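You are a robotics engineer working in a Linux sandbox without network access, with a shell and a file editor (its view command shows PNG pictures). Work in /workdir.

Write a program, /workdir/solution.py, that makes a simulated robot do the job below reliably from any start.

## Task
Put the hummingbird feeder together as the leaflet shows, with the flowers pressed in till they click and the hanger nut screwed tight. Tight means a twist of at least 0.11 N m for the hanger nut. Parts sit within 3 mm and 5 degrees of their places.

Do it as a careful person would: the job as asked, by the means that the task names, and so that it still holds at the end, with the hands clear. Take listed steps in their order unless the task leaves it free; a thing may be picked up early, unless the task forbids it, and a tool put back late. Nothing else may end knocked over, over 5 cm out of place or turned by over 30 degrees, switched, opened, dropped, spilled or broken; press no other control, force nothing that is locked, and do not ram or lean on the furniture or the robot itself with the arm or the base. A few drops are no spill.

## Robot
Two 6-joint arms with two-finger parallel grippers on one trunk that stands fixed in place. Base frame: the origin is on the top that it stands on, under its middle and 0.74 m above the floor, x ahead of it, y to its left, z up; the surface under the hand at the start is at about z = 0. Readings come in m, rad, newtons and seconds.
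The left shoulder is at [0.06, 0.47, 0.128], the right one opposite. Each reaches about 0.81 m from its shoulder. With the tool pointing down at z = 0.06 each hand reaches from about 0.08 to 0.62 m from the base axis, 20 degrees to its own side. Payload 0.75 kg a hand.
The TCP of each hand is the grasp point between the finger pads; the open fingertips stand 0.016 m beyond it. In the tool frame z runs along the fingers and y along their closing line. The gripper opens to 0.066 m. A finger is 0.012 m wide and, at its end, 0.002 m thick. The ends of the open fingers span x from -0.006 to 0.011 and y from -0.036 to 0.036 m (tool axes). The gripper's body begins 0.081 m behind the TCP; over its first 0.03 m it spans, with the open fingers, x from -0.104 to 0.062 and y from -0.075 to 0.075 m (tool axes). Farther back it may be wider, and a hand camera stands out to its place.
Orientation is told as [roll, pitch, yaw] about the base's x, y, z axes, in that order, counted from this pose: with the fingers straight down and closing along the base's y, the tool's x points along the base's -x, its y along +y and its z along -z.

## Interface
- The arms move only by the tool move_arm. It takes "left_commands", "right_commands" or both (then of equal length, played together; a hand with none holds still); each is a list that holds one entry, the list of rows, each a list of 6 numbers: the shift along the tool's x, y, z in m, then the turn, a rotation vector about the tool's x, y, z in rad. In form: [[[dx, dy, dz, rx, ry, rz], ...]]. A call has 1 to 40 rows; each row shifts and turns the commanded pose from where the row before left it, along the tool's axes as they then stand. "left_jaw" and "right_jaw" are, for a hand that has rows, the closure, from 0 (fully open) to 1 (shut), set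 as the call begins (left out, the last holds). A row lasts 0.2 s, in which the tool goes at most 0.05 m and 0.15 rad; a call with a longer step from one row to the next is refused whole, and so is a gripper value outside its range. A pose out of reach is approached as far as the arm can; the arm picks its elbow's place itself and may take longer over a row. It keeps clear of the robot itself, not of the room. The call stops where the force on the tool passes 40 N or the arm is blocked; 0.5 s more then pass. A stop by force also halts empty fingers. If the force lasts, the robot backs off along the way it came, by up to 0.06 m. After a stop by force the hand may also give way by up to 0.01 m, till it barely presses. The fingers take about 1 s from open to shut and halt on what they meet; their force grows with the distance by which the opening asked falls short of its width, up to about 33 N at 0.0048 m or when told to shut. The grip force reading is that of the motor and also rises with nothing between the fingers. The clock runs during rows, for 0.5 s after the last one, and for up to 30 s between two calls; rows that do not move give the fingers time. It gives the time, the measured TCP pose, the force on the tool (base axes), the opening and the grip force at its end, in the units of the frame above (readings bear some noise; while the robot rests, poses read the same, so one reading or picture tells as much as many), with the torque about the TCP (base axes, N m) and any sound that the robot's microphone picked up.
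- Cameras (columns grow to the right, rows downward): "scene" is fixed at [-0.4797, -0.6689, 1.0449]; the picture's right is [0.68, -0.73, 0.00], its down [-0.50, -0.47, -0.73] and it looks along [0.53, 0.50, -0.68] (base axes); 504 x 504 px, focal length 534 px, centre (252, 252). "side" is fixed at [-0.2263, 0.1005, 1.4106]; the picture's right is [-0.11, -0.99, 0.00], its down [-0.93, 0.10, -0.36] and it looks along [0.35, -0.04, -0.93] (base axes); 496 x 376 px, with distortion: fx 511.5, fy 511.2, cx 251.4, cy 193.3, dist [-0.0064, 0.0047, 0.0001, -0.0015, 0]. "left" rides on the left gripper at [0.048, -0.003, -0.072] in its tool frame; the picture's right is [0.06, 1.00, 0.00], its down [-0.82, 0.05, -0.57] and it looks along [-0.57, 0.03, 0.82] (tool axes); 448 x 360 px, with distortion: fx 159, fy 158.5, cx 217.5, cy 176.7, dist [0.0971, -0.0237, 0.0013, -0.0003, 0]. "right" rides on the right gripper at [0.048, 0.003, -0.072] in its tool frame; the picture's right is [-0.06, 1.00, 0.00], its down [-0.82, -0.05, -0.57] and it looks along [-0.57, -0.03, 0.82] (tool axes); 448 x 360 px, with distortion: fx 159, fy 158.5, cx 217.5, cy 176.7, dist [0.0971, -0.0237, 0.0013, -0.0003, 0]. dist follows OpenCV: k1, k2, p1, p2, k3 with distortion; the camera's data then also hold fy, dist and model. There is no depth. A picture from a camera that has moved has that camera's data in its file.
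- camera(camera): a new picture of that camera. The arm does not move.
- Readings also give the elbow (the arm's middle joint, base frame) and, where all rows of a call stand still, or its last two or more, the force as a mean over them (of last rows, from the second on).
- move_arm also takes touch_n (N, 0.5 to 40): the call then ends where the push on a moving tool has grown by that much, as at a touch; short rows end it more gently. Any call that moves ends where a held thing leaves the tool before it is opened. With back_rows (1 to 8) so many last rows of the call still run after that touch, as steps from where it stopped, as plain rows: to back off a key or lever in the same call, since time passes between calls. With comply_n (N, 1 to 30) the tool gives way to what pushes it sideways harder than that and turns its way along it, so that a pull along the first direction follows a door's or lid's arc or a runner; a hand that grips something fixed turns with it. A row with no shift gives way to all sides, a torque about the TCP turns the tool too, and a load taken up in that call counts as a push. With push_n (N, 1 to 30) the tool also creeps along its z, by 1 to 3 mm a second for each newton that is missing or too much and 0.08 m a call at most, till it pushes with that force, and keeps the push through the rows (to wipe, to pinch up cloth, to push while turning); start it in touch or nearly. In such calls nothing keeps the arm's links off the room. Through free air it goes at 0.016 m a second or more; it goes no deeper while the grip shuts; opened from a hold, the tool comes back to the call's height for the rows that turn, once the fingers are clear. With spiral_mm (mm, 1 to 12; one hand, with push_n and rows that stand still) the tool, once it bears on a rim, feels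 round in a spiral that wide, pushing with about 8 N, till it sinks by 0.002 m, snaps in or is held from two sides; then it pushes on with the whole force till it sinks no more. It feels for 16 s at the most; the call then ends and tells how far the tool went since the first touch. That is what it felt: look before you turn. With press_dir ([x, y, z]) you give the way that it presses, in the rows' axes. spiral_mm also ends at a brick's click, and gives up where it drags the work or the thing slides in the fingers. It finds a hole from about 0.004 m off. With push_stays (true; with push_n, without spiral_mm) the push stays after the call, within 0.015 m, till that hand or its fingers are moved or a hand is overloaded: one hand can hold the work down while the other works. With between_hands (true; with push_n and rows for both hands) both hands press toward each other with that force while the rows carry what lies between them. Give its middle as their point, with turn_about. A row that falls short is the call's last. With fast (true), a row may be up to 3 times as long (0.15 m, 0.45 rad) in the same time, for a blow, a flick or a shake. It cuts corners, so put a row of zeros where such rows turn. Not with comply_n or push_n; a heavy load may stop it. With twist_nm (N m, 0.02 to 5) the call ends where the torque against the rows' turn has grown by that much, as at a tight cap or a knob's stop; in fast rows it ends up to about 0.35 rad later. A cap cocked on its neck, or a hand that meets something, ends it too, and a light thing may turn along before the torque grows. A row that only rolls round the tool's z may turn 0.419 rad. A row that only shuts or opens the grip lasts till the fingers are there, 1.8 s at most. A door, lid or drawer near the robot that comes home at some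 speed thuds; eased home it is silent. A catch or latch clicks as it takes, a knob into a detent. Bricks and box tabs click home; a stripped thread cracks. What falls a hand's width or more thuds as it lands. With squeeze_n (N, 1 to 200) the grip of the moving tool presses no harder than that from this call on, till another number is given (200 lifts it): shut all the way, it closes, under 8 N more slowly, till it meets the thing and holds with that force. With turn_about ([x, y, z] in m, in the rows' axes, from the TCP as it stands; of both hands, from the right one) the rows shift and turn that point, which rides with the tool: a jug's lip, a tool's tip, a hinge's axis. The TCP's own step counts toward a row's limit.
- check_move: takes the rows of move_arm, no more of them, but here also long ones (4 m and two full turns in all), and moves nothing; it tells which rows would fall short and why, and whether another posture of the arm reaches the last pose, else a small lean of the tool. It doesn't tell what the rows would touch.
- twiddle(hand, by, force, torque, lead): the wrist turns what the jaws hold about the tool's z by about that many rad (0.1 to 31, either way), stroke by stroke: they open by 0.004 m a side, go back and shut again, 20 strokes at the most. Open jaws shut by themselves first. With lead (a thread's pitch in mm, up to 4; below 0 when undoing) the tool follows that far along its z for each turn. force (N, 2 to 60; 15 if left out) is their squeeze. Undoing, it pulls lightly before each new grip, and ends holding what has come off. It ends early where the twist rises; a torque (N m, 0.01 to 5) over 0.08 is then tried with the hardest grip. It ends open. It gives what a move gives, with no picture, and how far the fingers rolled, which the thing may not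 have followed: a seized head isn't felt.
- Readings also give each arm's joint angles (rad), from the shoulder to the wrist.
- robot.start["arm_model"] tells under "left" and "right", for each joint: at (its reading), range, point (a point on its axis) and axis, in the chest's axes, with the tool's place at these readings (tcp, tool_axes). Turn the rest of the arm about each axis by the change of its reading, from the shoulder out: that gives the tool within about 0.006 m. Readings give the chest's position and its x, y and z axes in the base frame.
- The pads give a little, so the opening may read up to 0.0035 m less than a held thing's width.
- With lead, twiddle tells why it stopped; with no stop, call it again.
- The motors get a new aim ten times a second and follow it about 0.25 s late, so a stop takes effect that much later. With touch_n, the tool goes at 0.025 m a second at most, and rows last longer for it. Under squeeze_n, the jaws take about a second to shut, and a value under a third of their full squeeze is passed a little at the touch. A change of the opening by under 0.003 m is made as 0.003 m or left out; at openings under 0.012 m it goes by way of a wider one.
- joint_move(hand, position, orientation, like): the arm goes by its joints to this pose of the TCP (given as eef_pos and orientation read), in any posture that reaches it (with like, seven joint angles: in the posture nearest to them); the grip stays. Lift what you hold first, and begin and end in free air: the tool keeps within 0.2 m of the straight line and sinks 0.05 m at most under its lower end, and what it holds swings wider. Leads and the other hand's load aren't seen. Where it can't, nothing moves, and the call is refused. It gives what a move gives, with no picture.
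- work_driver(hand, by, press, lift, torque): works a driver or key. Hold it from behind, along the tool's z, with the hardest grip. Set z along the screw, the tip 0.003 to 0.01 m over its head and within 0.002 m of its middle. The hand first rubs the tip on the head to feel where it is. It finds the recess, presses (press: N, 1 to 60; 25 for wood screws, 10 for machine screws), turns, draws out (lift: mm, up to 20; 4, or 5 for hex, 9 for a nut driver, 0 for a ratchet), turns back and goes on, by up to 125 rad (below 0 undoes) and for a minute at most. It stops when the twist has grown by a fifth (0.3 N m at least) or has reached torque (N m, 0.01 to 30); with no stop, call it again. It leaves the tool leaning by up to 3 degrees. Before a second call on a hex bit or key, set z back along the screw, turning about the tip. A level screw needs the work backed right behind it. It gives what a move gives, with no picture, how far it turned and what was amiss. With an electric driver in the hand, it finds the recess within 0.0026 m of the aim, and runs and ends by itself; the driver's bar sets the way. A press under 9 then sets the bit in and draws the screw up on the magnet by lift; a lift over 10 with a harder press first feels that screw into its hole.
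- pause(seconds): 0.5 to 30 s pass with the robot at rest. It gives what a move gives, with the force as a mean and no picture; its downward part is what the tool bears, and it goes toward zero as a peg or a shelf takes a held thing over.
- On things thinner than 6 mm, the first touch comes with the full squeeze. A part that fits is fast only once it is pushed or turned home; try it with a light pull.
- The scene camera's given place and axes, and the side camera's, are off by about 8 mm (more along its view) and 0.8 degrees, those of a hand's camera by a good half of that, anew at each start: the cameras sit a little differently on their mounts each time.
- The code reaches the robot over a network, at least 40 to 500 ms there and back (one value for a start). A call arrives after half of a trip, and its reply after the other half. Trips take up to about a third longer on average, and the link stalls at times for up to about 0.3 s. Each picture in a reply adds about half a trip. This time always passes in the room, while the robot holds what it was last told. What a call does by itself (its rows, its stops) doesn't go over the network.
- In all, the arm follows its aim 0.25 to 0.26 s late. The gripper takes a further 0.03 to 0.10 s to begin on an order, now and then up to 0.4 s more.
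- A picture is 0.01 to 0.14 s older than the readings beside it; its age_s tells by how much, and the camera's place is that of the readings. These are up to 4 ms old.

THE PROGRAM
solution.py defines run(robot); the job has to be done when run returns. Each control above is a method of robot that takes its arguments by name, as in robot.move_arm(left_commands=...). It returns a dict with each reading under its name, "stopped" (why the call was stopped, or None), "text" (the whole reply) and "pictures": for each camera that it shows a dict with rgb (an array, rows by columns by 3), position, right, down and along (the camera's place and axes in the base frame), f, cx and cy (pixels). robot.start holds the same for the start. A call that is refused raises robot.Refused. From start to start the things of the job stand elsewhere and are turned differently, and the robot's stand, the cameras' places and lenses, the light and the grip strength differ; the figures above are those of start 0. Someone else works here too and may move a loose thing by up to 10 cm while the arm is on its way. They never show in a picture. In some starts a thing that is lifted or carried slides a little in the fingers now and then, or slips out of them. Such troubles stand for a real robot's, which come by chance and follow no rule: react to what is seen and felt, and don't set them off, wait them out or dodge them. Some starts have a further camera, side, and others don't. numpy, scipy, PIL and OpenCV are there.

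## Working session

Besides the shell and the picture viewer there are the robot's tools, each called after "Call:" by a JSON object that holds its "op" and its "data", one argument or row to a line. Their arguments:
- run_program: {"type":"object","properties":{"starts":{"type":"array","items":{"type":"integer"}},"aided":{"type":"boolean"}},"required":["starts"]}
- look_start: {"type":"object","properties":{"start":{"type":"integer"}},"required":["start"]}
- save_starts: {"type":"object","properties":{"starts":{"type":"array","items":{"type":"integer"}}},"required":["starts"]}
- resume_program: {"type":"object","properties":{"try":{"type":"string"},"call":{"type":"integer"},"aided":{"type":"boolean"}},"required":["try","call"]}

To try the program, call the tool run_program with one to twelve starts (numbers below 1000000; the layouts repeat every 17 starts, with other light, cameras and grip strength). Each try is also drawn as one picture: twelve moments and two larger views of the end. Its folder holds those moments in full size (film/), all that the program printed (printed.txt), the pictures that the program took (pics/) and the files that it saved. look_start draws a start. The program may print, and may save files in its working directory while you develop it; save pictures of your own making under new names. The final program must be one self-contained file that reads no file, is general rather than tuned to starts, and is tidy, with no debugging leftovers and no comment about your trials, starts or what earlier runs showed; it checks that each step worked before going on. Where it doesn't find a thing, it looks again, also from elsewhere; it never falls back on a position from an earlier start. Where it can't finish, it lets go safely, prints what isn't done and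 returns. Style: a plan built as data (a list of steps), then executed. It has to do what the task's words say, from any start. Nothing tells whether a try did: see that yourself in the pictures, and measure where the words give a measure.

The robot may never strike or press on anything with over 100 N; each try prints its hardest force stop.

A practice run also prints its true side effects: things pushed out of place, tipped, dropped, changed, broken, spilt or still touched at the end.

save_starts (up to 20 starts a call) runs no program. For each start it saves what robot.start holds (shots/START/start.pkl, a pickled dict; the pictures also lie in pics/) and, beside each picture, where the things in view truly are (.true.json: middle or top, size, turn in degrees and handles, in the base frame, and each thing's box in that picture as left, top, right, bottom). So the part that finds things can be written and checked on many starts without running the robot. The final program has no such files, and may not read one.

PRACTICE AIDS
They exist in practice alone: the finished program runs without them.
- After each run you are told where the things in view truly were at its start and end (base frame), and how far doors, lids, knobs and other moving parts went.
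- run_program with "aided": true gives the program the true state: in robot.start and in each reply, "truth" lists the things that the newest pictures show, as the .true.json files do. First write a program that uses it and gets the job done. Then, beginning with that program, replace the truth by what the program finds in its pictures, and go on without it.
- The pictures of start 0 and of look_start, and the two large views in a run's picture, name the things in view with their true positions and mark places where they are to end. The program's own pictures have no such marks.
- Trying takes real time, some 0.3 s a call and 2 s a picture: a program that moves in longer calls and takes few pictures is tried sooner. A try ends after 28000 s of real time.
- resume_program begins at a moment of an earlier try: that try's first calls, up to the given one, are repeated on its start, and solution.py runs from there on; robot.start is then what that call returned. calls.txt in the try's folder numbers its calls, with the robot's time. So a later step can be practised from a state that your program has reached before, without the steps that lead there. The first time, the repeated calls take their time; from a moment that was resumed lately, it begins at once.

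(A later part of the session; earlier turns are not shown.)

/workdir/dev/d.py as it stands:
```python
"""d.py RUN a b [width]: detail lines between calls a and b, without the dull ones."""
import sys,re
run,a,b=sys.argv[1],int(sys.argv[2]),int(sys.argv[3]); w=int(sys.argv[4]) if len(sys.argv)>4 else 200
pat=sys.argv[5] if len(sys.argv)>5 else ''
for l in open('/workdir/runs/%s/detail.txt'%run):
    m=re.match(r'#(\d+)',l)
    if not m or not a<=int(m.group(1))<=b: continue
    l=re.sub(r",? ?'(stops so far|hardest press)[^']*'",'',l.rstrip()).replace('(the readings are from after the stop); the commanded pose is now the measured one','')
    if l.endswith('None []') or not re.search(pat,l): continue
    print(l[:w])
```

Call:
{"op": "run_program", "data": {
  "starts": [107,112,113,114,115,116,117,118,119,120,121,122],
  "aided": true
}}

```text
start 107: the program ran to its end; ended at 1230 s after 899 calls; force stops 0; side effects: none; picture: runs/047_start107/film.png
truly, at the start (base frame, m): feeder basin middle [0.333, 0.029, 0.097], turned -98.0 degrees; feeder cover middle [0.197, 0.243, 0.014], turned 79.0 degrees; nectar tube middle [0.203, 0.453, 0.043], turned -178.0 degrees; tube stopper middle [0.345, 0.458, 0.009], turned -86.0 degrees; rain shade middle [0.496, -0.204, 0.021], turned 88.0 degrees; ant moat middle [0.343, -0.364, 0.011], turned -7.0 degrees; feeding flower middle [0.171, -0.364, 0.013], turned 55.0 degrees; feeding flower middle [0.183, -0.001, 0.013], turned 47.0 degrees; feeding flower middle [0.203, -0.225, 0.013], turned 35.0 degrees; feeding flower middle [0.193, -0.126, 0.013], turned 19.0 degrees; feeding flower middle [0.312, -0.218, 0.013], turned 41.0 degrees; hanger nut middle [0.247, -0.4, 0.014], turned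 144.0 degrees; flower rack middle [0.26, -0.185, 0.011], turned -90.0 degrees; leaflet middle [0.619, 0.239, 0.133], turned -83.0 degrees
truly, at the end (base frame, m): feeder basin middle [0.321, 0.069, 0.097], turned 70.0 degrees; feeder cover middle [0.32, 0.069, 0.032], turned -77.0 degrees; nectar tube middle [0.32, 0.068, 0.073], turned -162.0 degrees; tube stopper middle [0.32, 0.068, 0.117], turned -14.0 degrees; rain shade middle [0.32, 0.068, 0.139], turned 111.0 degrees; ant moat middle [0.321, 0.068, 0.171], turned -147.0 degrees; feeding flower middle [0.276, 0.088, 0.033], turned -154.0 degrees; feeding flower middle [0.288, 0.033, 0.033], turned -144.0 degrees; feeding flower middle [0.345, 0.028, 0.033], turned -23.0 degrees; feeding flower middle [0.367, 0.08, 0.033], turned -45.0 degrees; feeding flower middle [0.324, 0.117, 0.033], turned 135.0 degrees; hanger nut middle [0.321, 0.068, 0.2], turned -74.0 degrees
#536 Setback: the right hand met something
The feeder is put together.

start 112: the program ran to its end; ended at 1344 s after 897 calls; force stops 0; side effects: none; picture: runs/047_start112/film.png
truly, at the start (base frame, m): feeder basin middle [0.351, 0.037, 0.097], turned -99.0 degrees; feeder cover middle [0.224, 0.286, 0.014], turned -3.0 degrees; nectar tube middle [0.475, 0.333, 0.043], turned 176.0 degrees; tube stopper middle [0.325, 0.453, 0.009], turned 12.0 degrees; rain shade middle [0.392, -0.18, 0.021], turned 95.0 degrees; ant moat middle [0.168, -0.345, 0.011], turned 53.0 degrees; feeding flower middle [0.177, 0.173, 0.013], turned 7.0 degrees; feeding flower middle [0.201, -0.414, 0.013], turned 99.0 degrees; feeding flower middle [0.209, -0.074, 0.013], turned -24.0 degrees; feeding flower middle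 [0.27, -0.421, 0.013], turned 92.0 degrees; feeding flower middle [0.511, -0.109, 0.013], turned -74.0 degrees; hanger nut middle [0.096, -0.282, 0.014], turned 108.0 degrees; flower rack middle [0.26, -0.185, 0.011], turned -90.0 degrees; leaflet middle [0.63, 0.159, 0.133], turned -92.0 degrees
truly, at the end (base frame, m): feeder basin middle [0.347, 0.078, 0.097], turned 73.0 degrees; feeder cover middle [0.346, 0.076, 0.032], turned -69.0 degrees; nectar tube middle [0.346, 0.076, 0.073], turned 134.0 degrees; tube stopper middle [0.346, 0.077, 0.117], turned 109.0 degrees; rain shade middle [0.346, 0.076, 0.139], turned 87.0 degrees; ant moat middle [0.346, 0.076, 0.171], turned -136.0 degrees; feeding flower middle [0.32, 0.036, 0.033], turned -174.0 degrees; feeding flower middle [0.3, 0.088, 0.033], turned -78.0 degrees; feeding flower middle [0.344, 0.124, 0.033], turned 82.0 degrees; feeding flower middle [0.376, 0.039, 0.033], turned 92.0 degrees; feeding flower middle [0.391, 0.093, 0.033], turned 68.0 degrees; hanger nut middle [0.346, 0.077, 0.2], turned 107.0 degrees
The feeder is put together.

start 113: the program ran to its end; ended at 1348 s after 1001 calls; force stops 0; side effects: none; picture: runs/047_start113/film.png
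truly, at the start (base frame, m): feeder basin middle [0.38, 0.022, 0.097], turned -97.0 degrees; feeder cover middle [0.17, 0.227, 0.014], turned -75.0 degrees; nectar tube middle [0.37, 0.271, 0.043], turned 50.0 degrees; tube stopper middle [0.328, 0.411, 0.009], turned 78.0 degrees; rain shade middle [0.562, -0.252, 0.021], turned 12.0 degrees; ant moat middle [0.364, -0.324, 0.011], turned -164.0 degrees; feeding flower middle [0.225, 0.063, 0.013], turned -82.0 degrees; feeding flower middle [0.349, -0.201, 0.013], turned -49.0 degrees; feeding flower middle [0.187, -0.171, 0.013], turned 50.0 degrees; feeding flower middle [0.307, -0.451, 0.013], turned -21.0 degrees; feeding flower middle [0.17, -0.269, 0.009], turned -9.0 degrees; hanger nut middle [0.067, -0.282, 0.014], turned -93.0 degrees; flower rack middle [0.253, -0.206, 0.011], turned -89.0 degrees; leaflet middle [0.624, 0.231, 0.133], turned -86.0 degrees
truly, at the end (base frame, m): feeder basin middle [0.365, 0.118, 0.097], turned 77.0 degrees; feeder cover middle [0.365, 0.116, 0.032], turned 144.0 degrees; nectar tube middle [0.365, 0.116, 0.073], turned 20.0 degrees; rain shade middle [0.365, 0.116, 0.139], turned 29.0 degrees; ant moat middle [0.365, 0.116, 0.171], turned -42.0 degrees; feeding flower middle [0.337, 0.077, 0.033], turned 99.0 degrees; feeding flower middle [0.365, 0.164, 0.033], turned 129.0 degrees; feeding flower middle [0.41, 0.131, 0.033], turned 64.0 degrees; feeding flower middle [0.319, 0.13, 0.033], turned 112.0 degrees; feeding flower middle [0.393, 0.077, 0.033], turned -67.0 degrees; hanger nut middle [0.365, 0.117, 0.2], turned -62.0 degrees
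The feeder is put together.

start 114: the program ran to its end; ended at 1181 s after 876 calls; force stops 0; side effects: none; picture: runs/047_start114/film.png
truly, at the start (base frame, m): feeder basin middle [0.4, 0.06, 0.097], turned -104.0 degrees; feeder cover middle [0.197, 0.31, 0.014], turned -155.0 degrees; nectar tube middle [0.224, 0.071, 0.043], turned 76.0 degrees; tube stopper middle [0.363, 0.341, 0.009], turned 127.0 degrees; rain shade middle [0.415, -0.204, 0.021], turned -41.0 degrees; ant moat middle [0.313, -0.451, 0.011], turned -22.0 degrees; feeding flower middle [0.244, 0.164, 0.013], turned -105.0 degrees; feeding flower middle [0.207, -0.016, 0.013], turned 67.0 degrees; feeding flower middle [0.241, -0.43, 0.013], turned -53.0 degrees; feeding flower middle [0.467, -0.358, 0.013], turned 51.0 degrees; feeding flower middle [0.325, -0.383, 0.013], turned -2.0 degrees; hanger nut middle [0.179, -0.204, 0.014], turned 167.0 degrees; flower rack middle [0.26, -0.185, 0.011], turned -90.0 degrees; leaflet middle [0.637, 0.261, 0.133], turned -89.0 degrees
truly, at the end (base frame, m): feeder basin middle [0.396, 0.126, 0.097], turned -172.0 degrees; feeder cover middle [0.398, 0.126, 0.032], turned -173.0 degrees; nectar tube middle [0.398, 0.126, 0.073], turned -18.0 degrees; tube stopper middle [0.397, 0.126, 0.117], turned 60.0 degrees; rain shade middle [0.397, 0.126, 0.139], turned -75.0 degrees; ant moat middle [0.397, 0.126, 0.171], turned 114.0 degrees; feeding flower middle [0.445, 0.117, 0.033], turned -156.0 degrees; feeding flower middle [0.365, 0.161, 0.033], turned -154.0 degrees; feeding flower middle [0.404, 0.078, 0.033], turned -105.0 degrees; feeding flower middle [0.354, 0.106, 0.033], turned 0.0 degrees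; feeding flower middle [0.421, 0.168, 0.033], turned 137.0 degrees; hanger nut middle [0.397, 0.126, 0.2], turned 107.0 degrees
#573 Setback: the nut slipped out of the fingers
The feeder is put together.

start 115: the program ran to its end; ended at 1189 s after 817 calls; force stops 0; side effects: none; picture: runs/047_start115/film.png
truly, at the start (base frame, m): feeder basin middle [0.336, -0.05, 0.097], turned -88.0 degrees; feeder cover middle [0.241, 0.206, 0.014], turned -178.0 degrees; nectar tube middle [0.371, 0.099, 0.043], turned -129.0 degrees; tube stopper middle [0.328, 0.406, 0.009], turned -105.0 degrees; rain shade middle [0.375, -0.288, 0.021], turned -172.0 degrees; ant moat middle [0.2, -0.508, 0.011], turned 71.0 degrees; feeding flower middle [0.204, -0.391, 0.013], turned -120.0 degrees; feeding flower middle [0.175, 0.014, 0.013], turned -40.0 degrees; feeding flower middle [0.383, -0.463, 0.013], turned -60.0 degrees; feeding flower middle [0.118, -0.357, 0.013], turned 74.0 degrees; feeding flower middle [0.269, -0.45, 0.013], turned -23.0 degrees; hanger nut middle [0.196, -0.088, 0.014], turned 96.0 degrees; leaflet middle [0.56, 0.065, 0.133], turned -89.0 degrees; flower rack middle [0.21, -0.235, 0.011], turned -90.0 degrees
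truly, at the end (base frame, m): feeder basin middle [0.337, -0.076, 0.097], turned -168.0 degrees; feeder cover middle [0.339, -0.076, 0.032], turned -167.0 degrees; nectar tube middle [0.34, -0.075, 0.073], turned -169.0 degrees; tube stopper middle [0.339, -0.076, 0.117], turned -147.0 degrees; rain shade middle [0.339, -0.076, 0.139], turned -177.0 degrees; ant moat middle [0.339, -0.076, 0.171], turned -13.0 degrees; feeding flower middle [0.298, -0.101, 0.033], turned 118.0 degrees; feeding flower middle [0.387, -0.08, 0.033], turned -42.0 degrees; feeding flower middle [0.35, -0.122, 0.033], turned 163.0 degrees; feeding flower middle [0.303, -0.044, 0.033], turned 112.0 degrees; feeding flower middle [0.358, -0.032, 0.033], turned -43.0 degrees; hanger nut middle [0.338, -0.076, 0.2], turned -141.0 degrees; flower rack middle [0.21, -0.235, 0.011], turned -90.0 degrees
The feeder is put together.

start 116: the program ran to its end; ended at 1289 s after 878 calls; force stops 0; side effects: none; picture: runs/047_start116/film.png
truly, at the start (base frame, m): feeder basin middle [0.355, 0.059, 0.097], turned -90.0 degrees; feeder cover middle [0.249, 0.387, 0.014], turned -109.0 degrees; nectar tube middle [0.174, 0.105, 0.043], turned -93.0 degrees; tube stopper middle [0.174, 0.219, 0.009], turned -107.0 degrees; rain shade middle [0.414, -0.165, 0.021], turned -85.0 degrees; ant moat middle [0.443, -0.336, 0.011], turned 32.0 degrees; feeding flower middle [0.164, 0.038, 0.013], turned -19.0 degrees; feeding flower middle [0.483, -0.017, 0.013], turned -157.0 degrees; feeding flower middle [0.27, -0.357, 0.013], turned -131.0 degrees; feeding flower middle [0.367, -0.279, 0.013], turned 13.0 degrees; feeding flower middle [0.181, -0.026, 0.013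], turned -131.0 degrees; hanger nut middle [0.049, -0.192, 0.014], turned -43.0 degrees; flower rack middle [0.26, -0.135, 0.011], turned -90.0 degrees; leaflet middle [0.601, 0.264, 0.133], turned -102.0 degrees
truly, at the end (base frame, m): feeder basin middle [0.354, 0.081, 0.097], turned 76.0 degrees; feeder cover middle [0.354, 0.079, 0.032], turned 76.0 degrees; nectar tube middle [0.354, 0.08, 0.073], turned -150.0 degrees; tube stopper middle [0.354, 0.081, 0.117], turned -84.0 degrees; rain shade middle [0.354, 0.081, 0.139], turned -103.0 degrees; ant moat middle [0.354, 0.08, 0.171], turned 132.0 degrees; feeding flower middle [0.399, 0.097, 0.033], turned 68.0 degrees; feeding flower middle [0.308, 0.091, 0.033], turned 106.0 degrees; feeding flower middle [0.385, 0.042, 0.033], turned 57.0 degrees; feeding flower middle [0.328, 0.038, 0.033], turned 106.0 degrees; hanger nut middle [0.354, 0.08, 0.2], turned -74.0 degrees
The feeder is put together.

start 117: the program ran to its end; ended at 623 s after 350 calls; force stops 0; side effects: none; picture: runs/047_start117/film.png
truly, at the start (base frame, m): feeder basin middle [0.34, 0.127, 0.097], turned -98.0 degrees; feeder cover middle [0.372, 0.387, 0.014], turned -44.0 degrees; nectar tube middle [0.224, 0.394, 0.043], turned 136.0 degrees; tube stopper middle [0.116, 0.258, 0.009], turned 10.0 degrees; rain shade middle [0.582, -0.097, 0.021], turned 82.0 degrees; ant moat middle [0.43, -0.242, 0.011], turned 21.0 degrees; feeding flower middle [0.185, 0.149, 0.013], turned -66.0 degrees; feeding flower middle [0.167, -0.121, 0.013], turned -60.0 degrees; feeding flower middle [0.508, 0.023, 0.013], turned 10.0 degrees; feeding flower middle [0.314, -0.203, 0.013], turned -151.0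 degrees; feeding flower middle [0.338, -0.143, 0.013], turned -158.0 degrees; hanger nut middle [0.101, -0.157, 0.014], turned 104.0 degrees; flower rack middle [0.26, -0.085, 0.011], turned -90.0 degrees; leaflet middle [0.613, 0.328, 0.133], turned -89.0 degrees
truly, at the end (base frame, m): feeder basin middle [0.336, 0.13, 0.097], turned -25.0 degrees; feeder cover middle [0.334, 0.13, 0.033], turned -27.0 degrees; nectar tube middle [0.224, 0.394, 0.043], turned 136.0 degrees; tube stopper middle [0.116, 0.258, 0.009], turned 10.0 degrees; rain shade middle [0.582, -0.097, 0.021], turned 82.0 degrees; ant moat middle [0.43, -0.242, 0.011], turned 21.0 degrees; feeding flower middle [0.3, 0.164, 0.033], turned 49.0 degrees; feeding flower middle [0.341, 0.083, 0.033], turned 149.0 degrees; feeding flower middle [0.381, 0.123, 0.033], turned 111.0 degrees; feeding flower middle [0.291, 0.108, 0.033], turned 98.0 degrees; feeding flower middle [0.338, -0.143, 0.013], turned -158.0 degrees; hanger nut middle [0.101, -0.157, 0.014], turned 104.0 degrees
#144 Setback: the flower can't be got at
#348 Setback: the flower can't be got at
#348 Setback: the flower can't be got at
#348 Setback: the flower can't be got at
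#348 Setback: the flower can't be got at
#348 Setback: the flower can't be got at
#348 Setback: the flower can't be got at
#348 Setback: the flower can't be got at
#348 Setback: the flower can't be got at
Not done: press in flower 5 of 5; put the tube into the collar; put the stopper into the tube; put the rain shade on; put the ant moat on; screw the hanger nut tight

start 118: the program ran to its end; ended at 1175 s after 912 calls; force stops 0; side effects: none; picture: runs/047_start118/film.png
truly, at the start (base frame, m): feeder basin middle [0.41, 0.121, 0.097], turned -94.0 degrees; feeder cover middle [0.241, 0.33, 0.014], turned 26.0 degrees; nectar tube middle [0.418, 0.279, 0.043], turned -121.0 degrees; tube stopper middle [0.442, 0.459, 0.009], turned -69.0 degrees; rain shade middle [0.5, -0.111, 0.021], turned 97.0 degrees; ant moat middle [0.14, -0.344, 0.011], turned -89.0 degrees; feeding flower middle [0.165, 0.159, 0.013], turned 173.0 degrees; feeding flower middle [0.265, 0.148, 0.013], turned -67.0 degrees; feeding flower middle [0.459, -0.265, 0.013], turned -125.0 degrees; feeding flower middle [0.277, -0.33, 0.013], turned 52.0 degrees; feeding flower middle [0.189, -0.061, 0.013], turned -173.0 degrees; hanger nut middle [0.39, -0.301, 0.014], turned -33.0 degrees; flower rack middle [0.26, -0.085, 0.011], turned -90.0 degrees; leaflet middle [0.629, 0.3, 0.133], turned -92.0 degrees
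truly, at the end (base frame, m): feeder basin middle [0.408, 0.146, 0.097], turned 176.0 degrees; feeder cover middle [0.409, 0.145, 0.032], turned 104.0 degrees; nectar tube middle [0.409, 0.145, 0.073], turned -159.0 degrees; tube stopper middle [0.409, 0.145, 0.117], turned 61.0 degrees; rain shade middle [0.409, 0.145, 0.139], turned 80.0 degrees; ant moat middle [0.41, 0.145, 0.171], turned -145.0 degrees; feeding flower middle [0.453, 0.127, 0.033], turned -146.0 degrees; feeding flower middle [0.383, 0.185, 0.033], turned -164.0 degrees; feeding flower middle [0.362, 0.133, 0.033], turned 171.0 degrees; feeding flower middle [0.405, 0.097, 0.033], turned 15.0 degrees; feeding flower middle [0.439, 0.182, 0.033], turned -139.0 degrees; hanger nut middle [0.409, 0.146, 0.2], turned -64.0 degrees
The feeder is put together.

start 119: the program ran to its end; ended at 1341 s after 861 calls; force stops 0; side effects: none; picture: runs/047_start119/film.png
truly, at the start (base frame, m): feeder basin middle [0.361, 0.019, 0.097], turned -89.0 degrees; feeder cover middle [0.384, 0.259, 0.014], turned -126.0 degrees; nectar tube middle [0.229, 0.282, 0.043], turned -33.0 degrees; tube stopper middle [0.214, 0.419, 0.009], turned 100.0 degrees; rain shade middle [0.513, -0.276, 0.021], turned 132.0 degrees; ant moat middle [0.167, -0.239, 0.011], turned 109.0 degrees; feeding flower middle [0.18, -0.147, 0.013], turned 135.0 degrees; feeding flower middle [0.17, -0.326, 0.013], turned -78.0 degrees; feeding flower middle [0.365, -0.368, 0.013], turned -115.0 degrees; feeding flower middle [0.504, -0.061, 0.013], turned -59.0 degrees; feeding flower middle [0.322, -0.294, 0.013], turned -163.0 degrees; hanger nut middle [0.278, -0.418, 0.014], turned -64.0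 degrees; flower rack middle [0.26, -0.185, 0.011], turned -90.0 degrees; leaflet middle [0.628, 0.24, 0.133], turned -93.0 degrees
truly, at the end (base frame, m): feeder basin middle [0.348, 0.085, 0.097], turned 46.0 degrees; feeder cover middle [0.346, 0.085, 0.032], turned -28.0 degrees; nectar tube middle [0.346, 0.085, 0.073], turned -20.0 degrees; tube stopper middle [0.347, 0.085, 0.117], turned -164.0 degrees; rain shade middle [0.347, 0.084, 0.139], turned 145.0 degrees; ant moat middle [0.347, 0.084, 0.171], turned 4.0 degrees; feeding flower middle [0.393, 0.077, 0.033], turned 108.0 degrees; feeding flower middle [0.312, 0.119, 0.033], turned 95.0 degrees; feeding flower middle [0.303, 0.063, 0.033], turned -142.0 degrees; feeding flower middle [0.368, 0.127, 0.033], turned 99.0 degrees; feeding flower middle [0.353, 0.037, 0.033], turned -40.0 degrees; hanger nut middle [0.347, 0.084, 0.2], turned 107.0 degrees
The feeder is put together.

start 120: the program ran to its end; ended at 1200 s after 863 calls; force stops 0; side effects: none; picture: runs/047_start120/film.png
truly, at the start (base frame, m): feeder basin middle [0.355, -0.141, 0.097], turned -90.0 degrees; feeder cover middle [0.373, 0.092, 0.014], turned -126.0 degrees; nectar tube middle [0.183, 0.058, 0.043], turned -111.0 degrees; tube stopper middle [0.205, 0.238, 0.009], turned -110.0 degrees; rain shade middle [0.524, -0.349, 0.021], turned -91.0 degrees; ant moat middle [0.361, -0.496, 0.011], turned 85.0 degrees; feeding flower middle [0.172, -0.094, 0.013], turned 96.0 degrees; feeding flower middle [0.42, -0.521, 0.013], turned 0.0 degrees; feeding flower middle [0.465, -0.476, 0.013], turned 167.0 degrees; feeding flower middle [0.478, -0.231, 0.013], turned 109.0 degrees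; feeding flower middle [0.345, -0.298, 0.013], turned -17.0 degrees; hanger nut middle [0.076, -0.239, 0.014], turned -168.0 degrees; flower rack middle [0.248, -0.341, 0.011], turned -89.0 degrees; leaflet middle [0.657, 0.032, 0.133], turned -91.0 degrees
truly, at the end (base frame, m): feeder basin middle [0.353, -0.139, 0.097], turned -100.0 degrees; feeder cover middle [0.353, -0.137, 0.032], turned -173.0 degrees; nectar tube middle [0.352, -0.137, 0.073], turned -161.0 degrees; tube stopper middle [0.352, -0.138, 0.117], turned -39.0 degrees; rain shade middle [0.352, -0.138, 0.139], turned -90.0 degrees; ant moat middle [0.352, -0.138, 0.171], turned -143.0 degrees; feeding flower middle [0.359, -0.185, 0.033], turned 63.0 degrees; feeding flower middle [0.4, -0.146, 0.033], turned -118.0 degrees; feeding flower middle [0.309, -0.158, 0.033], turned 98.0 degrees; feeding flower middle [0.32, -0.102, 0.033], turned 67.0 degrees; feeding flower middle [0.376, -0.095, 0.033], turned 18.0 degrees; hanger nut middle [0.353, -0.138, 0.2], turned -158.0 degrees; flower rack middle [0.248, -0.341, 0.011], turned -89.0 degrees
The feeder is put together.

start 121: the program ran to its end; ended at 1393 s after 843 calls; force stops 0; side effects: none; picture: runs/047_start121/film.png
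truly, at the start (base frame, m): feeder basin middle [0.287, 0.017, 0.097], turned -161.0 degrees; feeder cover middle [0.219, 0.345, 0.014], turned 105.0 degrees; nectar tube middle [0.16, 0.188, 0.043], turned -91.0 degrees; tube stopper middle [0.401, 0.265, 0.009], turned 75.0 degrees; rain shade middle [0.373, -0.202, 0.021], turned -177.0 degrees; ant moat middle [0.038, -0.301, 0.011], turned 105.0 degrees; feeding flower middle [0.302, -0.409, 0.013], turned -107.0 degrees; feeding flower middle [0.321, -0.49, 0.013], turned -35.0 degrees; feeding flower middle [0.122, -0.247, 0.013], turned -5.0 degrees; feeding flower middle [0.11, -0.328, 0.013], turned 92.0 degrees; feeding flower middle [0.251, -0.498, 0.013], turned 71.0 degrees; hanger nut middle [0.238, -0.442, 0.014], turned -28.0 degrees; flower rack middle [0.21, -0.235, 0.011], turned -90.0 degrees; leaflet middle [0.595, 0.149, 0.133], turned -87.0 degrees
truly, at the end (base frame, m): feeder basin middle [0.292, 0.059, 0.097], turned 17.0 degrees; feeder cover middle [0.291, 0.058, 0.032], turned -51.0 degrees; nectar tube middle [0.291, 0.058, 0.073], turned -39.0 degrees; tube stopper middle [0.291, 0.059, 0.117], turned 60.0 degrees; rain shade middle [0.291, 0.059, 0.139], turned -163.0 degrees; ant moat middle [0.291, 0.059, 0.171], turned 7.0 degrees; feeding flower middle [0.331, 0.032, 0.033], turned 133.0 degrees; feeding flower middle [0.278, 0.011, 0.033], turned -167.0 degrees; feeding flower middle [0.274, 0.103, 0.033], turned 125.0 degrees; feeding flower middle [0.328, 0.088, 0.033], turned 85.0 degrees; feeding flower middle [0.243, 0.055, 0.033], turned -132.0 degrees; hanger nut middle [0.291, 0.059, 0.2], turned -83.0 degrees; flower rack middle [0.21, -0.235, 0.011], turned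 -90.0 degrees
The feeder is put together.

start 122: the program ran to its end; ended at 1221 s after 1023 calls; force stops 0; side effects: none; picture: runs/047_start122/film.png
truly, at the start (base frame, m): feeder basin middle [0.394, -0.065, 0.097], turned -75.0 degrees; feeder cover middle [0.167, 0.26, 0.014], turned -112.0 degrees; nectar tube middle [0.344, 0.299, 0.043], turned -81.0 degrees; tube stopper middle [0.355, 0.139, 0.009], turned 0.0 degrees; rain shade middle [0.53, -0.296, 0.021], turned -103.0 degrees; ant moat middle [0.063, -0.231, 0.011], turned 80.0 degrees; feeding flower middle [0.31, -0.394, 0.013], turned 168.0 degrees; feeding flower middle [0.321, -0.524, 0.013], turned -73.0 degrees; feeding flower middle [0.47, -0.444, 0.013], turned -168.0 degrees; feeding flower middle [0.205, -0.186, 0.013], turned 91.0 degrees; feeding flower middle [0.342, -0.327, 0.013], turned -167.0 degrees; hanger nut middle [0.412, -0.507, 0.014], turned -11.0 degrees; flower rack middle [0.26, -0.285, 0.011], turned -90.0 degrees; leaflet middle [0.651, 0.09, 0.133], turned -87.0 degrees
truly, at the end (base frame, m): feeder basin middle [0.397, -0.065, 0.097], turned -77.0 degrees; feeder cover middle [0.398, -0.064, 0.033], turned -7.0 degrees; nectar tube middle [0.344, 0.299, 0.043], turned -81.0 degrees; tube stopper middle [0.355, 0.139, 0.009], turned 0.0 degrees; rain shade middle [0.53, -0.296, 0.021], turned -103.0 degrees; ant moat middle [0.063, -0.231, 0.011], turned 80.0 degrees; feeding flower middle [0.365, -0.098, 0.033], turned 58.0 degrees; feeding flower middle [0.248, -0.107, 0.013], turned -174.0 degrees; feeding flower middle [0.234, -0.052, 0.009], turned 71.0 degrees; feeding flower middle [0.42, -0.106, 0.033], turned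 44.0 degrees; feeding flower middle [0.354, -0.043, 0.033], turned -36.0 degrees; hanger nut middle [0.412, -0.507, 0.014], turned -11.0 degrees; flower rack middle [0.26, -0.285, 0.011], turned -90.0 degrees
#246 Setback: the basin slipped out of the fingers
#354 Setback: the flower doesn't go in
#464 Setback: the flower doesn't go in
#574 Setback: the flower doesn't go in
#683 Setback: the flower doesn't go in
#796 Setback: the flower doesn't go in
#902 Setback: the flower doesn't go in
#906 Setback: the right arm was stopped on its way
#1008 Setback: the flower doesn't go in
Not done: press in flower 4 of 5; press in flower 5 of 5; put the tube into the collar; put the stopper into the tube; put the rain shade on; put the ant moat on; screw the hanger nut tight
```

```bash
cd /workdir/dev; python3 d.py 047_start122 225 360 200 '^(?!.*(peck|sink|press))' | cut -c1-220
```

```text
#226   t=346.0 move_arm None ['heard: snap']
#231 look right w37.4 ba0.82 co0.75 mo0.67 fl0.96 fl0.97 fl0.91 MISS
#231 LEFT flower@cover p[-38.9  28.2   0.9] tilt 0.2 az -53 spin -23.3 sup 0.96/1.00 TRUE [364, -104, 33] foot 0.02 tilt 0
#235 look right w27.3 ba0.67 co0.89 sh0.95 st0.70 tu0.74 fl0.93 fl0.94 fl0.80 MISS
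#235 APPROACH basin@table p[398.9 -64.5  -0.1] tilt 0.1 az 59 spin 33.2 sup 0.67/0.62 TRUE [394, -67, 97] foot 0.0 tilt 0 right pitch -18 final Shift(by=array([0., 0., 0.]), spin=1.2566370614359172) q
#243   t=373.0 move_arm stopped in row 7 (right hand): the held thing left the tool; the commanded pose is now the measured one ['stopped in row 7 (right hand): the held thing left the tool; the comma
#246 look right w0.0 ba0.80 co0.78 st0.81 MISS fl basin@right p[ 75.1   8.8 214.4] tilt 0.3 az 3 spin 24.1 sup 0.80/0.20 TRUE [393, -67, 97] foot 0.0 tilt 0
#246 SETBACK the basin slipped out of the fingers ['plant', 'bring', 'g', 'move_feeder', 'check_hold']
#252 look right w17.1 ba0.73 co0.60 st0.76 fl0.88 fl0.89 MISS fl
#255 look right w48.1 nu0.77 fl0.95 MISS fl
#255 APPROACH flower@table p[ 328.3 -524.    -0. ] tilt 0.6 az -144 spin -0.9 sup 0.95/1.00 TRUE [321, -524, 13] foot 0.0 tilt 0 right pitch 42 final True q [ 0.2   0.33  1.89 -0.43  1.58 -0.45]
#266 look right w25.5 fl0.97 MISS fl flower@right p[-12.3  -0.7  27.6] tilt 1.8 az -162 spin 20.2 sup 0.97/0.80 TRUE [320, -524, 57] foot 0.044 tilt 1
#270 look right w25.5 ba0.78 co0.90 fl0.89 fl0.79 fl1.00 MISS fl flower@right p[-12.2  -0.4  27.7] tilt 0.6 az 53 spin 20.8 sup 0.89/0.52 TRUE [321, -70, 64] foot 0.051 tilt 3
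#273 look right w25.5 ba0.89 co0.92 fl0.73 fl0.85 fl0.98 MISS fl flower@right p[-12.4  -0.3  27.8] tilt 0.6 az 17 spin 21.1 sup 0.73/0.73 TRUE [349, -51, 59] foot 0.045 tilt 3
#278   PECK flower aim [ 0.  0. 12.] got [ 2.7  0.2 26.2] False F [-2.2, -2.2, 13.5]
#282   PECK flower aim [-0.5  0.  26.2] got [-1.1 -1.2 26.2] False F [-2.5, -3.4, 6.6]
#287   PECK flower aim [ 0.   0.5 26.2] got [ 0.5  0.9 26.1] False F [-2.1, -3.9, 6.1]
#290 look right w25.5 ba0.88 co0.92 fl0.74 fl0.87 fl0.99 MISS fl flower@right p[-12.5  -0.2  27.9] tilt 0.4 az 55 spin 21.1 sup 0.74/0.75 TRUE [349, -50, 63] foot 0.05 tilt 3
#294   PECK flower aim [ 0.   1.  26.1] got [ 0.8  0.  26.1] False F [-1.3, -6.9, 4.7]
#301   PECK flower aim [-1.   1.5 26.1] got [-0.1  2.2 26.6] False F [-0.5, -2.0, 5.8]
#308   PECK flower aim [-1.5  0.5 26.6] got [-1.1  1.7 26.2] False F [-3.1, -2.3, 7.7]
#311 look right w25.5 ba0.92 co0.96 fl0.77 fl0.85 fl1.00 MISS fl flower@right p[-12.7  -0.1  28.1] tilt 0.3 az -120 spin 21.3 sup 0.77/0.78 TRUE [348, -50, 65] foot 0.052 tilt 2
#318   PECK flower aim [ 1.5  1.  26.5] got [ 1.5  1.7 25.9] False F [-1.3, -5.1, 5.2]
#324   PECK flower aim [ 1.5  0.  26.5] got [ 0.5  0.8 25.9] False F [-0.1, 2.8, 6.0]
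#330   PECK flower aim [ 2.  -0.5 26.5] got [ 2.4  0.3 25.8] False F [-2.0, -0.2, 4.7]
#333 look right w25.2 ba0.93 co0.90 fl0.77 fl0.83 fl0.99 MISS fl flower@right p[-12.7   0.1  27.9] tilt 0.4 az 3 spin 21.2 sup 0.77/0.77 TRUE [351, -50, 66] foot 0.053 tilt 2
#339   PECK flower aim [ 0.5  2.  26.5] got [ 0.7  1.4 26.1] False F [-2.6, -8.0, 6.0]
#343   PECK flower aim [ 2.5  0.  26.5] got [ 1.9 -1.4 26.4] False F [-0.9, 2.8, 6.8]
#351   PECK flower aim [-1.   2.5 26.5] got [-1.1  2.8 26. ] False F [-1.0, 0.1, 7.9]
#354 look right w25.2 ba0.92 co0.94 fl0.78 fl0.90 fl0.97 MISS fl flower@right p[-12.7   0.1  27.9] tilt 0.1 az 87 spin 21.2 sup 0.78/0.78 TRUE [348, -48, 66] foot 0.053 tilt 2
#354 SETBACK the flower doesn't go in ['plant', 'descend', 'enter']
#357 look right w25.2 ba0.84 co0.80 sh1.00 fl0.77 fl0.93 fl0.95 MISS fl flower@right p[-12.9   0.2  28.1] tilt 0.3 az 127 spin 21.1 sup 0.77/0.78 TRUE [348, -50, 112] foot 0.099 tilt 2
```

```bash
cd /workdir/dev; python3 d.py 047_start117 50 58 1500 ; python3 d.py 047_start117 136 150 230;  python3 d.py 047_start117 335 350 230 | head -20; tail -3 /tmp/mk.log; ls /workdir/runs/047_start117
```

```text
#56 SURVEY basin [2.6 1.4 0.2] tilt 0/0 n28; cover [ 3.5  0.9 -0.6] tilt 0/0 n12; shade [ 3.2 -0.6 -0.9] tilt 0/0 n15; stopper [ 2.1  0.2 -0.5] tilt 0/0 n6; moat [ 2.7 -0.1 -0. ] tilt 0/0 n10; tube [ 2.7  1.1 -0.3] tilt 0/0 n9; nut [242.3  24.3  -5.7] tilt 92/90 n9; flower [ 2.2  0.1 -0.7] tilt 1/0 n11; flower [ 3.2  0.2 -0.7] tilt 1/0 n13; flower [ 2.4  1.1 -0.6] tilt 0/0 n10; flower [2.3 0.7 0.6] tilt 177/180 n10 ['flower'] {'leaflet': array([619.5, 328.7,   0. ]), 'rack': array([265., -83.,   0.])}
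#56 STEP find the parts True t 126.9 real 134 cpu 14
#139 look left w37.2 ba0.87 co0.91 fl0.98 MISS fl?
#139 LEFT flower@cover p[-38.8  28.3   0.9] tilt 0.3 az -148 spin -14.1 sup 0.98/1.00 TRUE [361, 170, 33] foot 0.02 tilt 0
#139 STEP press in flower 1 of 5 True t 249.7 real 69 cpu 5
#144 look left w37.2 ba0.63 co0.90 sh1.00 mo0.92 fl0.94 fl0.91 fl0.90 MISS fl?
#144 STUDY True flower@table p[ 339.8 -142.2   25.9] tilt 176.9 az -41 spin -14.7 sup 0.90/0.75 TRUE [338, -143, 13] foot 0.0 tilt 180
#144 SETBACK the flower can't be got at ['plant', 'bring', 'grip', 'g', 'approach']
#147 look left w47.3 nu0.61 fl0.96 fl0.73 MISS fl?
#147 APPROACH flower@table p[ 169.5 -120.2    0.1] tilt 0.3 az -94 spin 11.2 sup 0.96/1.00 TRUE [167, -121, 13] foot 0.0 tilt 0 left pitch 36 final True q [-1.24  0.54  1.49 -0.59  0.72 -2.06]
#336   PECK flower aim [ 0.  0. 12.] got [ 1.4 -1.1  3.2] True F [-0.5, -5.3, 1.3]
#343   t=576.4 move_arm None ['heard: snap']
#343   press 7 True [295.2 110.3  17.8] F [3.4, 3.7, 10.5]
#344   press 0 True [295.3 109.3  18.2] F [1.3, 2.1, -0.2]
#348 look right w37.6 ba0.81 co0.89 fl0.97 fl0.96 fl0.97 fl0.95 MISS nu
#348 LEFT flower@cover p[-39.  -28.1   0.9] tilt 0.1 az -103 spin 35.2 sup 0.96/1.00 TRUE [291, 108, 33] foot 0.02 tilt 0
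#348 STEP press in flower 4 of 5 True t 582.1 real 127 cpu 8
#348 SETBACK the flower can't be got at ['plant', 'bring', 'grip', 'g', 'approach']
#348 SETBACK the flower can't be got at ['plant', 'bring', 'grip', 'g', 'approach']
#348 SETBACK the flower can't be got at ['plant', 'bring', 'grip', 'g', 'approach']
#348 SETBACK the flower can't be got at ['plant', 'bring', 'grip', 'g', 'approach']
#348 SETBACK the flower can't be got at ['plant', 'bring', 'grip', 'g', 'approach']
#348 SETBACK the flower can't be got at ['plant', 'bring', 'grip', 'g', 'approach']
#348 SETBACK the flower can't be got at ['plant', 'bring', 'grip', 'g', 'approach']
#348 SETBACK the flower can't be got at ['plant', 'bring', 'grip', 'g', 'approach']
#348 STEP press in flower 5 of 5 False t 582.1 real 234 cpu 139
045_start110 107
045_start111 98
045_start96 117
calls.txt
cp_00.bin
cp_01.bin
cp_02.bin
cp_03.bin
cp_04.bin
cp_05.bin
cp_06.bin
detail.txt
film
film.png
log.pkl
pics
printed.txt
solution.py
v0059_left.jpg
v0065_left.jpg
v0068_left.jpg
v0072_left.jpg
v0103_left.jpg
v0109_left.jpg
v0115_left.jpg
v0119_left.jpg
v0123_left.jpg
v0139_left.jpg
v0144_left.jpg
v0147_left.jpg
v0154_left.jpg
v0158_left.jpg
v0161_left.jpg
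v0182_left.jpg
v0203_left.jpg
v0223_left.jpg
v0237_left.jpg
v0242_right.jpg
v0257_right.jpg
v0261_right.jpg
v0264_right.jpg
v0288_right.jpg
v0292_left.jpg
v0300_left.jpg
v0308_left.jpg
v0312_right.jpg
v0318_right.jpg
v0322_right.jpg
v0326_right.jpg
v0348_right.jpg
```

```bash
cd /workdir/dev; ls; wc -l src/*; ls /workdir | head -50
```

```text
aims.py
at.py
ba.py
batch.py
bfit.pkl
bfit.py
bfit2.pkl
bfit2.py
build.py
cam0.pkl
common.py
cp.bin
cp.py
cp2.bin
d.py
e.py
e1.py
exp
explib.py
final_040.py
g1.png
g2.png
g3.png
grab.py
grav.py
kfit.py
kin.py
lib.py
meas0.py
mksnaps.py
moves.py
o1.txt
o2.txt
rec.py
replay.py
rp.py
sfm.py
sheet.py
sn.py
snaps
src
src_027
src_030
src_032
src_036
src_039
src_042
src_043
src_047
src_a
st.py
sub.py
t1.py
t10.py
t11.py
t12.py
t13.py
t14.py
t15.py
t16.py
t17.py
t2.py
t20.py
t21.py
t22.py
t23.py
t24.py
t25.py
t26.py
t27.py
t28.py
t29.py
t3.py
t30.py
t31.py
t32.py
t33.py
t34.py
t35.py
t36.py
t37.py
t38.py
t39.py
t4.py
t40.py
t41.py
t42.py
t43.py
t44.py
t45.py
t46.py
t47.py
t48.py
t49.py
t5.py
t50.py
t51.py
t52.py
t53.py
t54.py
t55.py
t56.py
t57.py
t6.py
t60.py
t61.py
t62.py
t63.py
t64.py
t65.py
t66.py
t67.py
t68.py
t69.py
t7.py
t70.py
t71.py
t72.py
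t73.py
t8.py
t9.py
viz.py
vv.py
    16 src/00_head.py
   123 src/10_geometry.py
    61 src/20_kinematics.py
     9 src/29_shapes_head.py
   136 src/30_shapes_core.py
    32 src/31_shapes.py
   163 src/40_picture.py
   156 src/45_match.py
   408 src/50_world.py
   154 src/60_space.py
   226 src/70_arm.py
    81 src/75_survey.py
   276 src/80_grasps.py
   484 src/85_job.py
    60 src/90_plan.py
  2385 total
dev
pics
runs
shots
solution.py
start0
```

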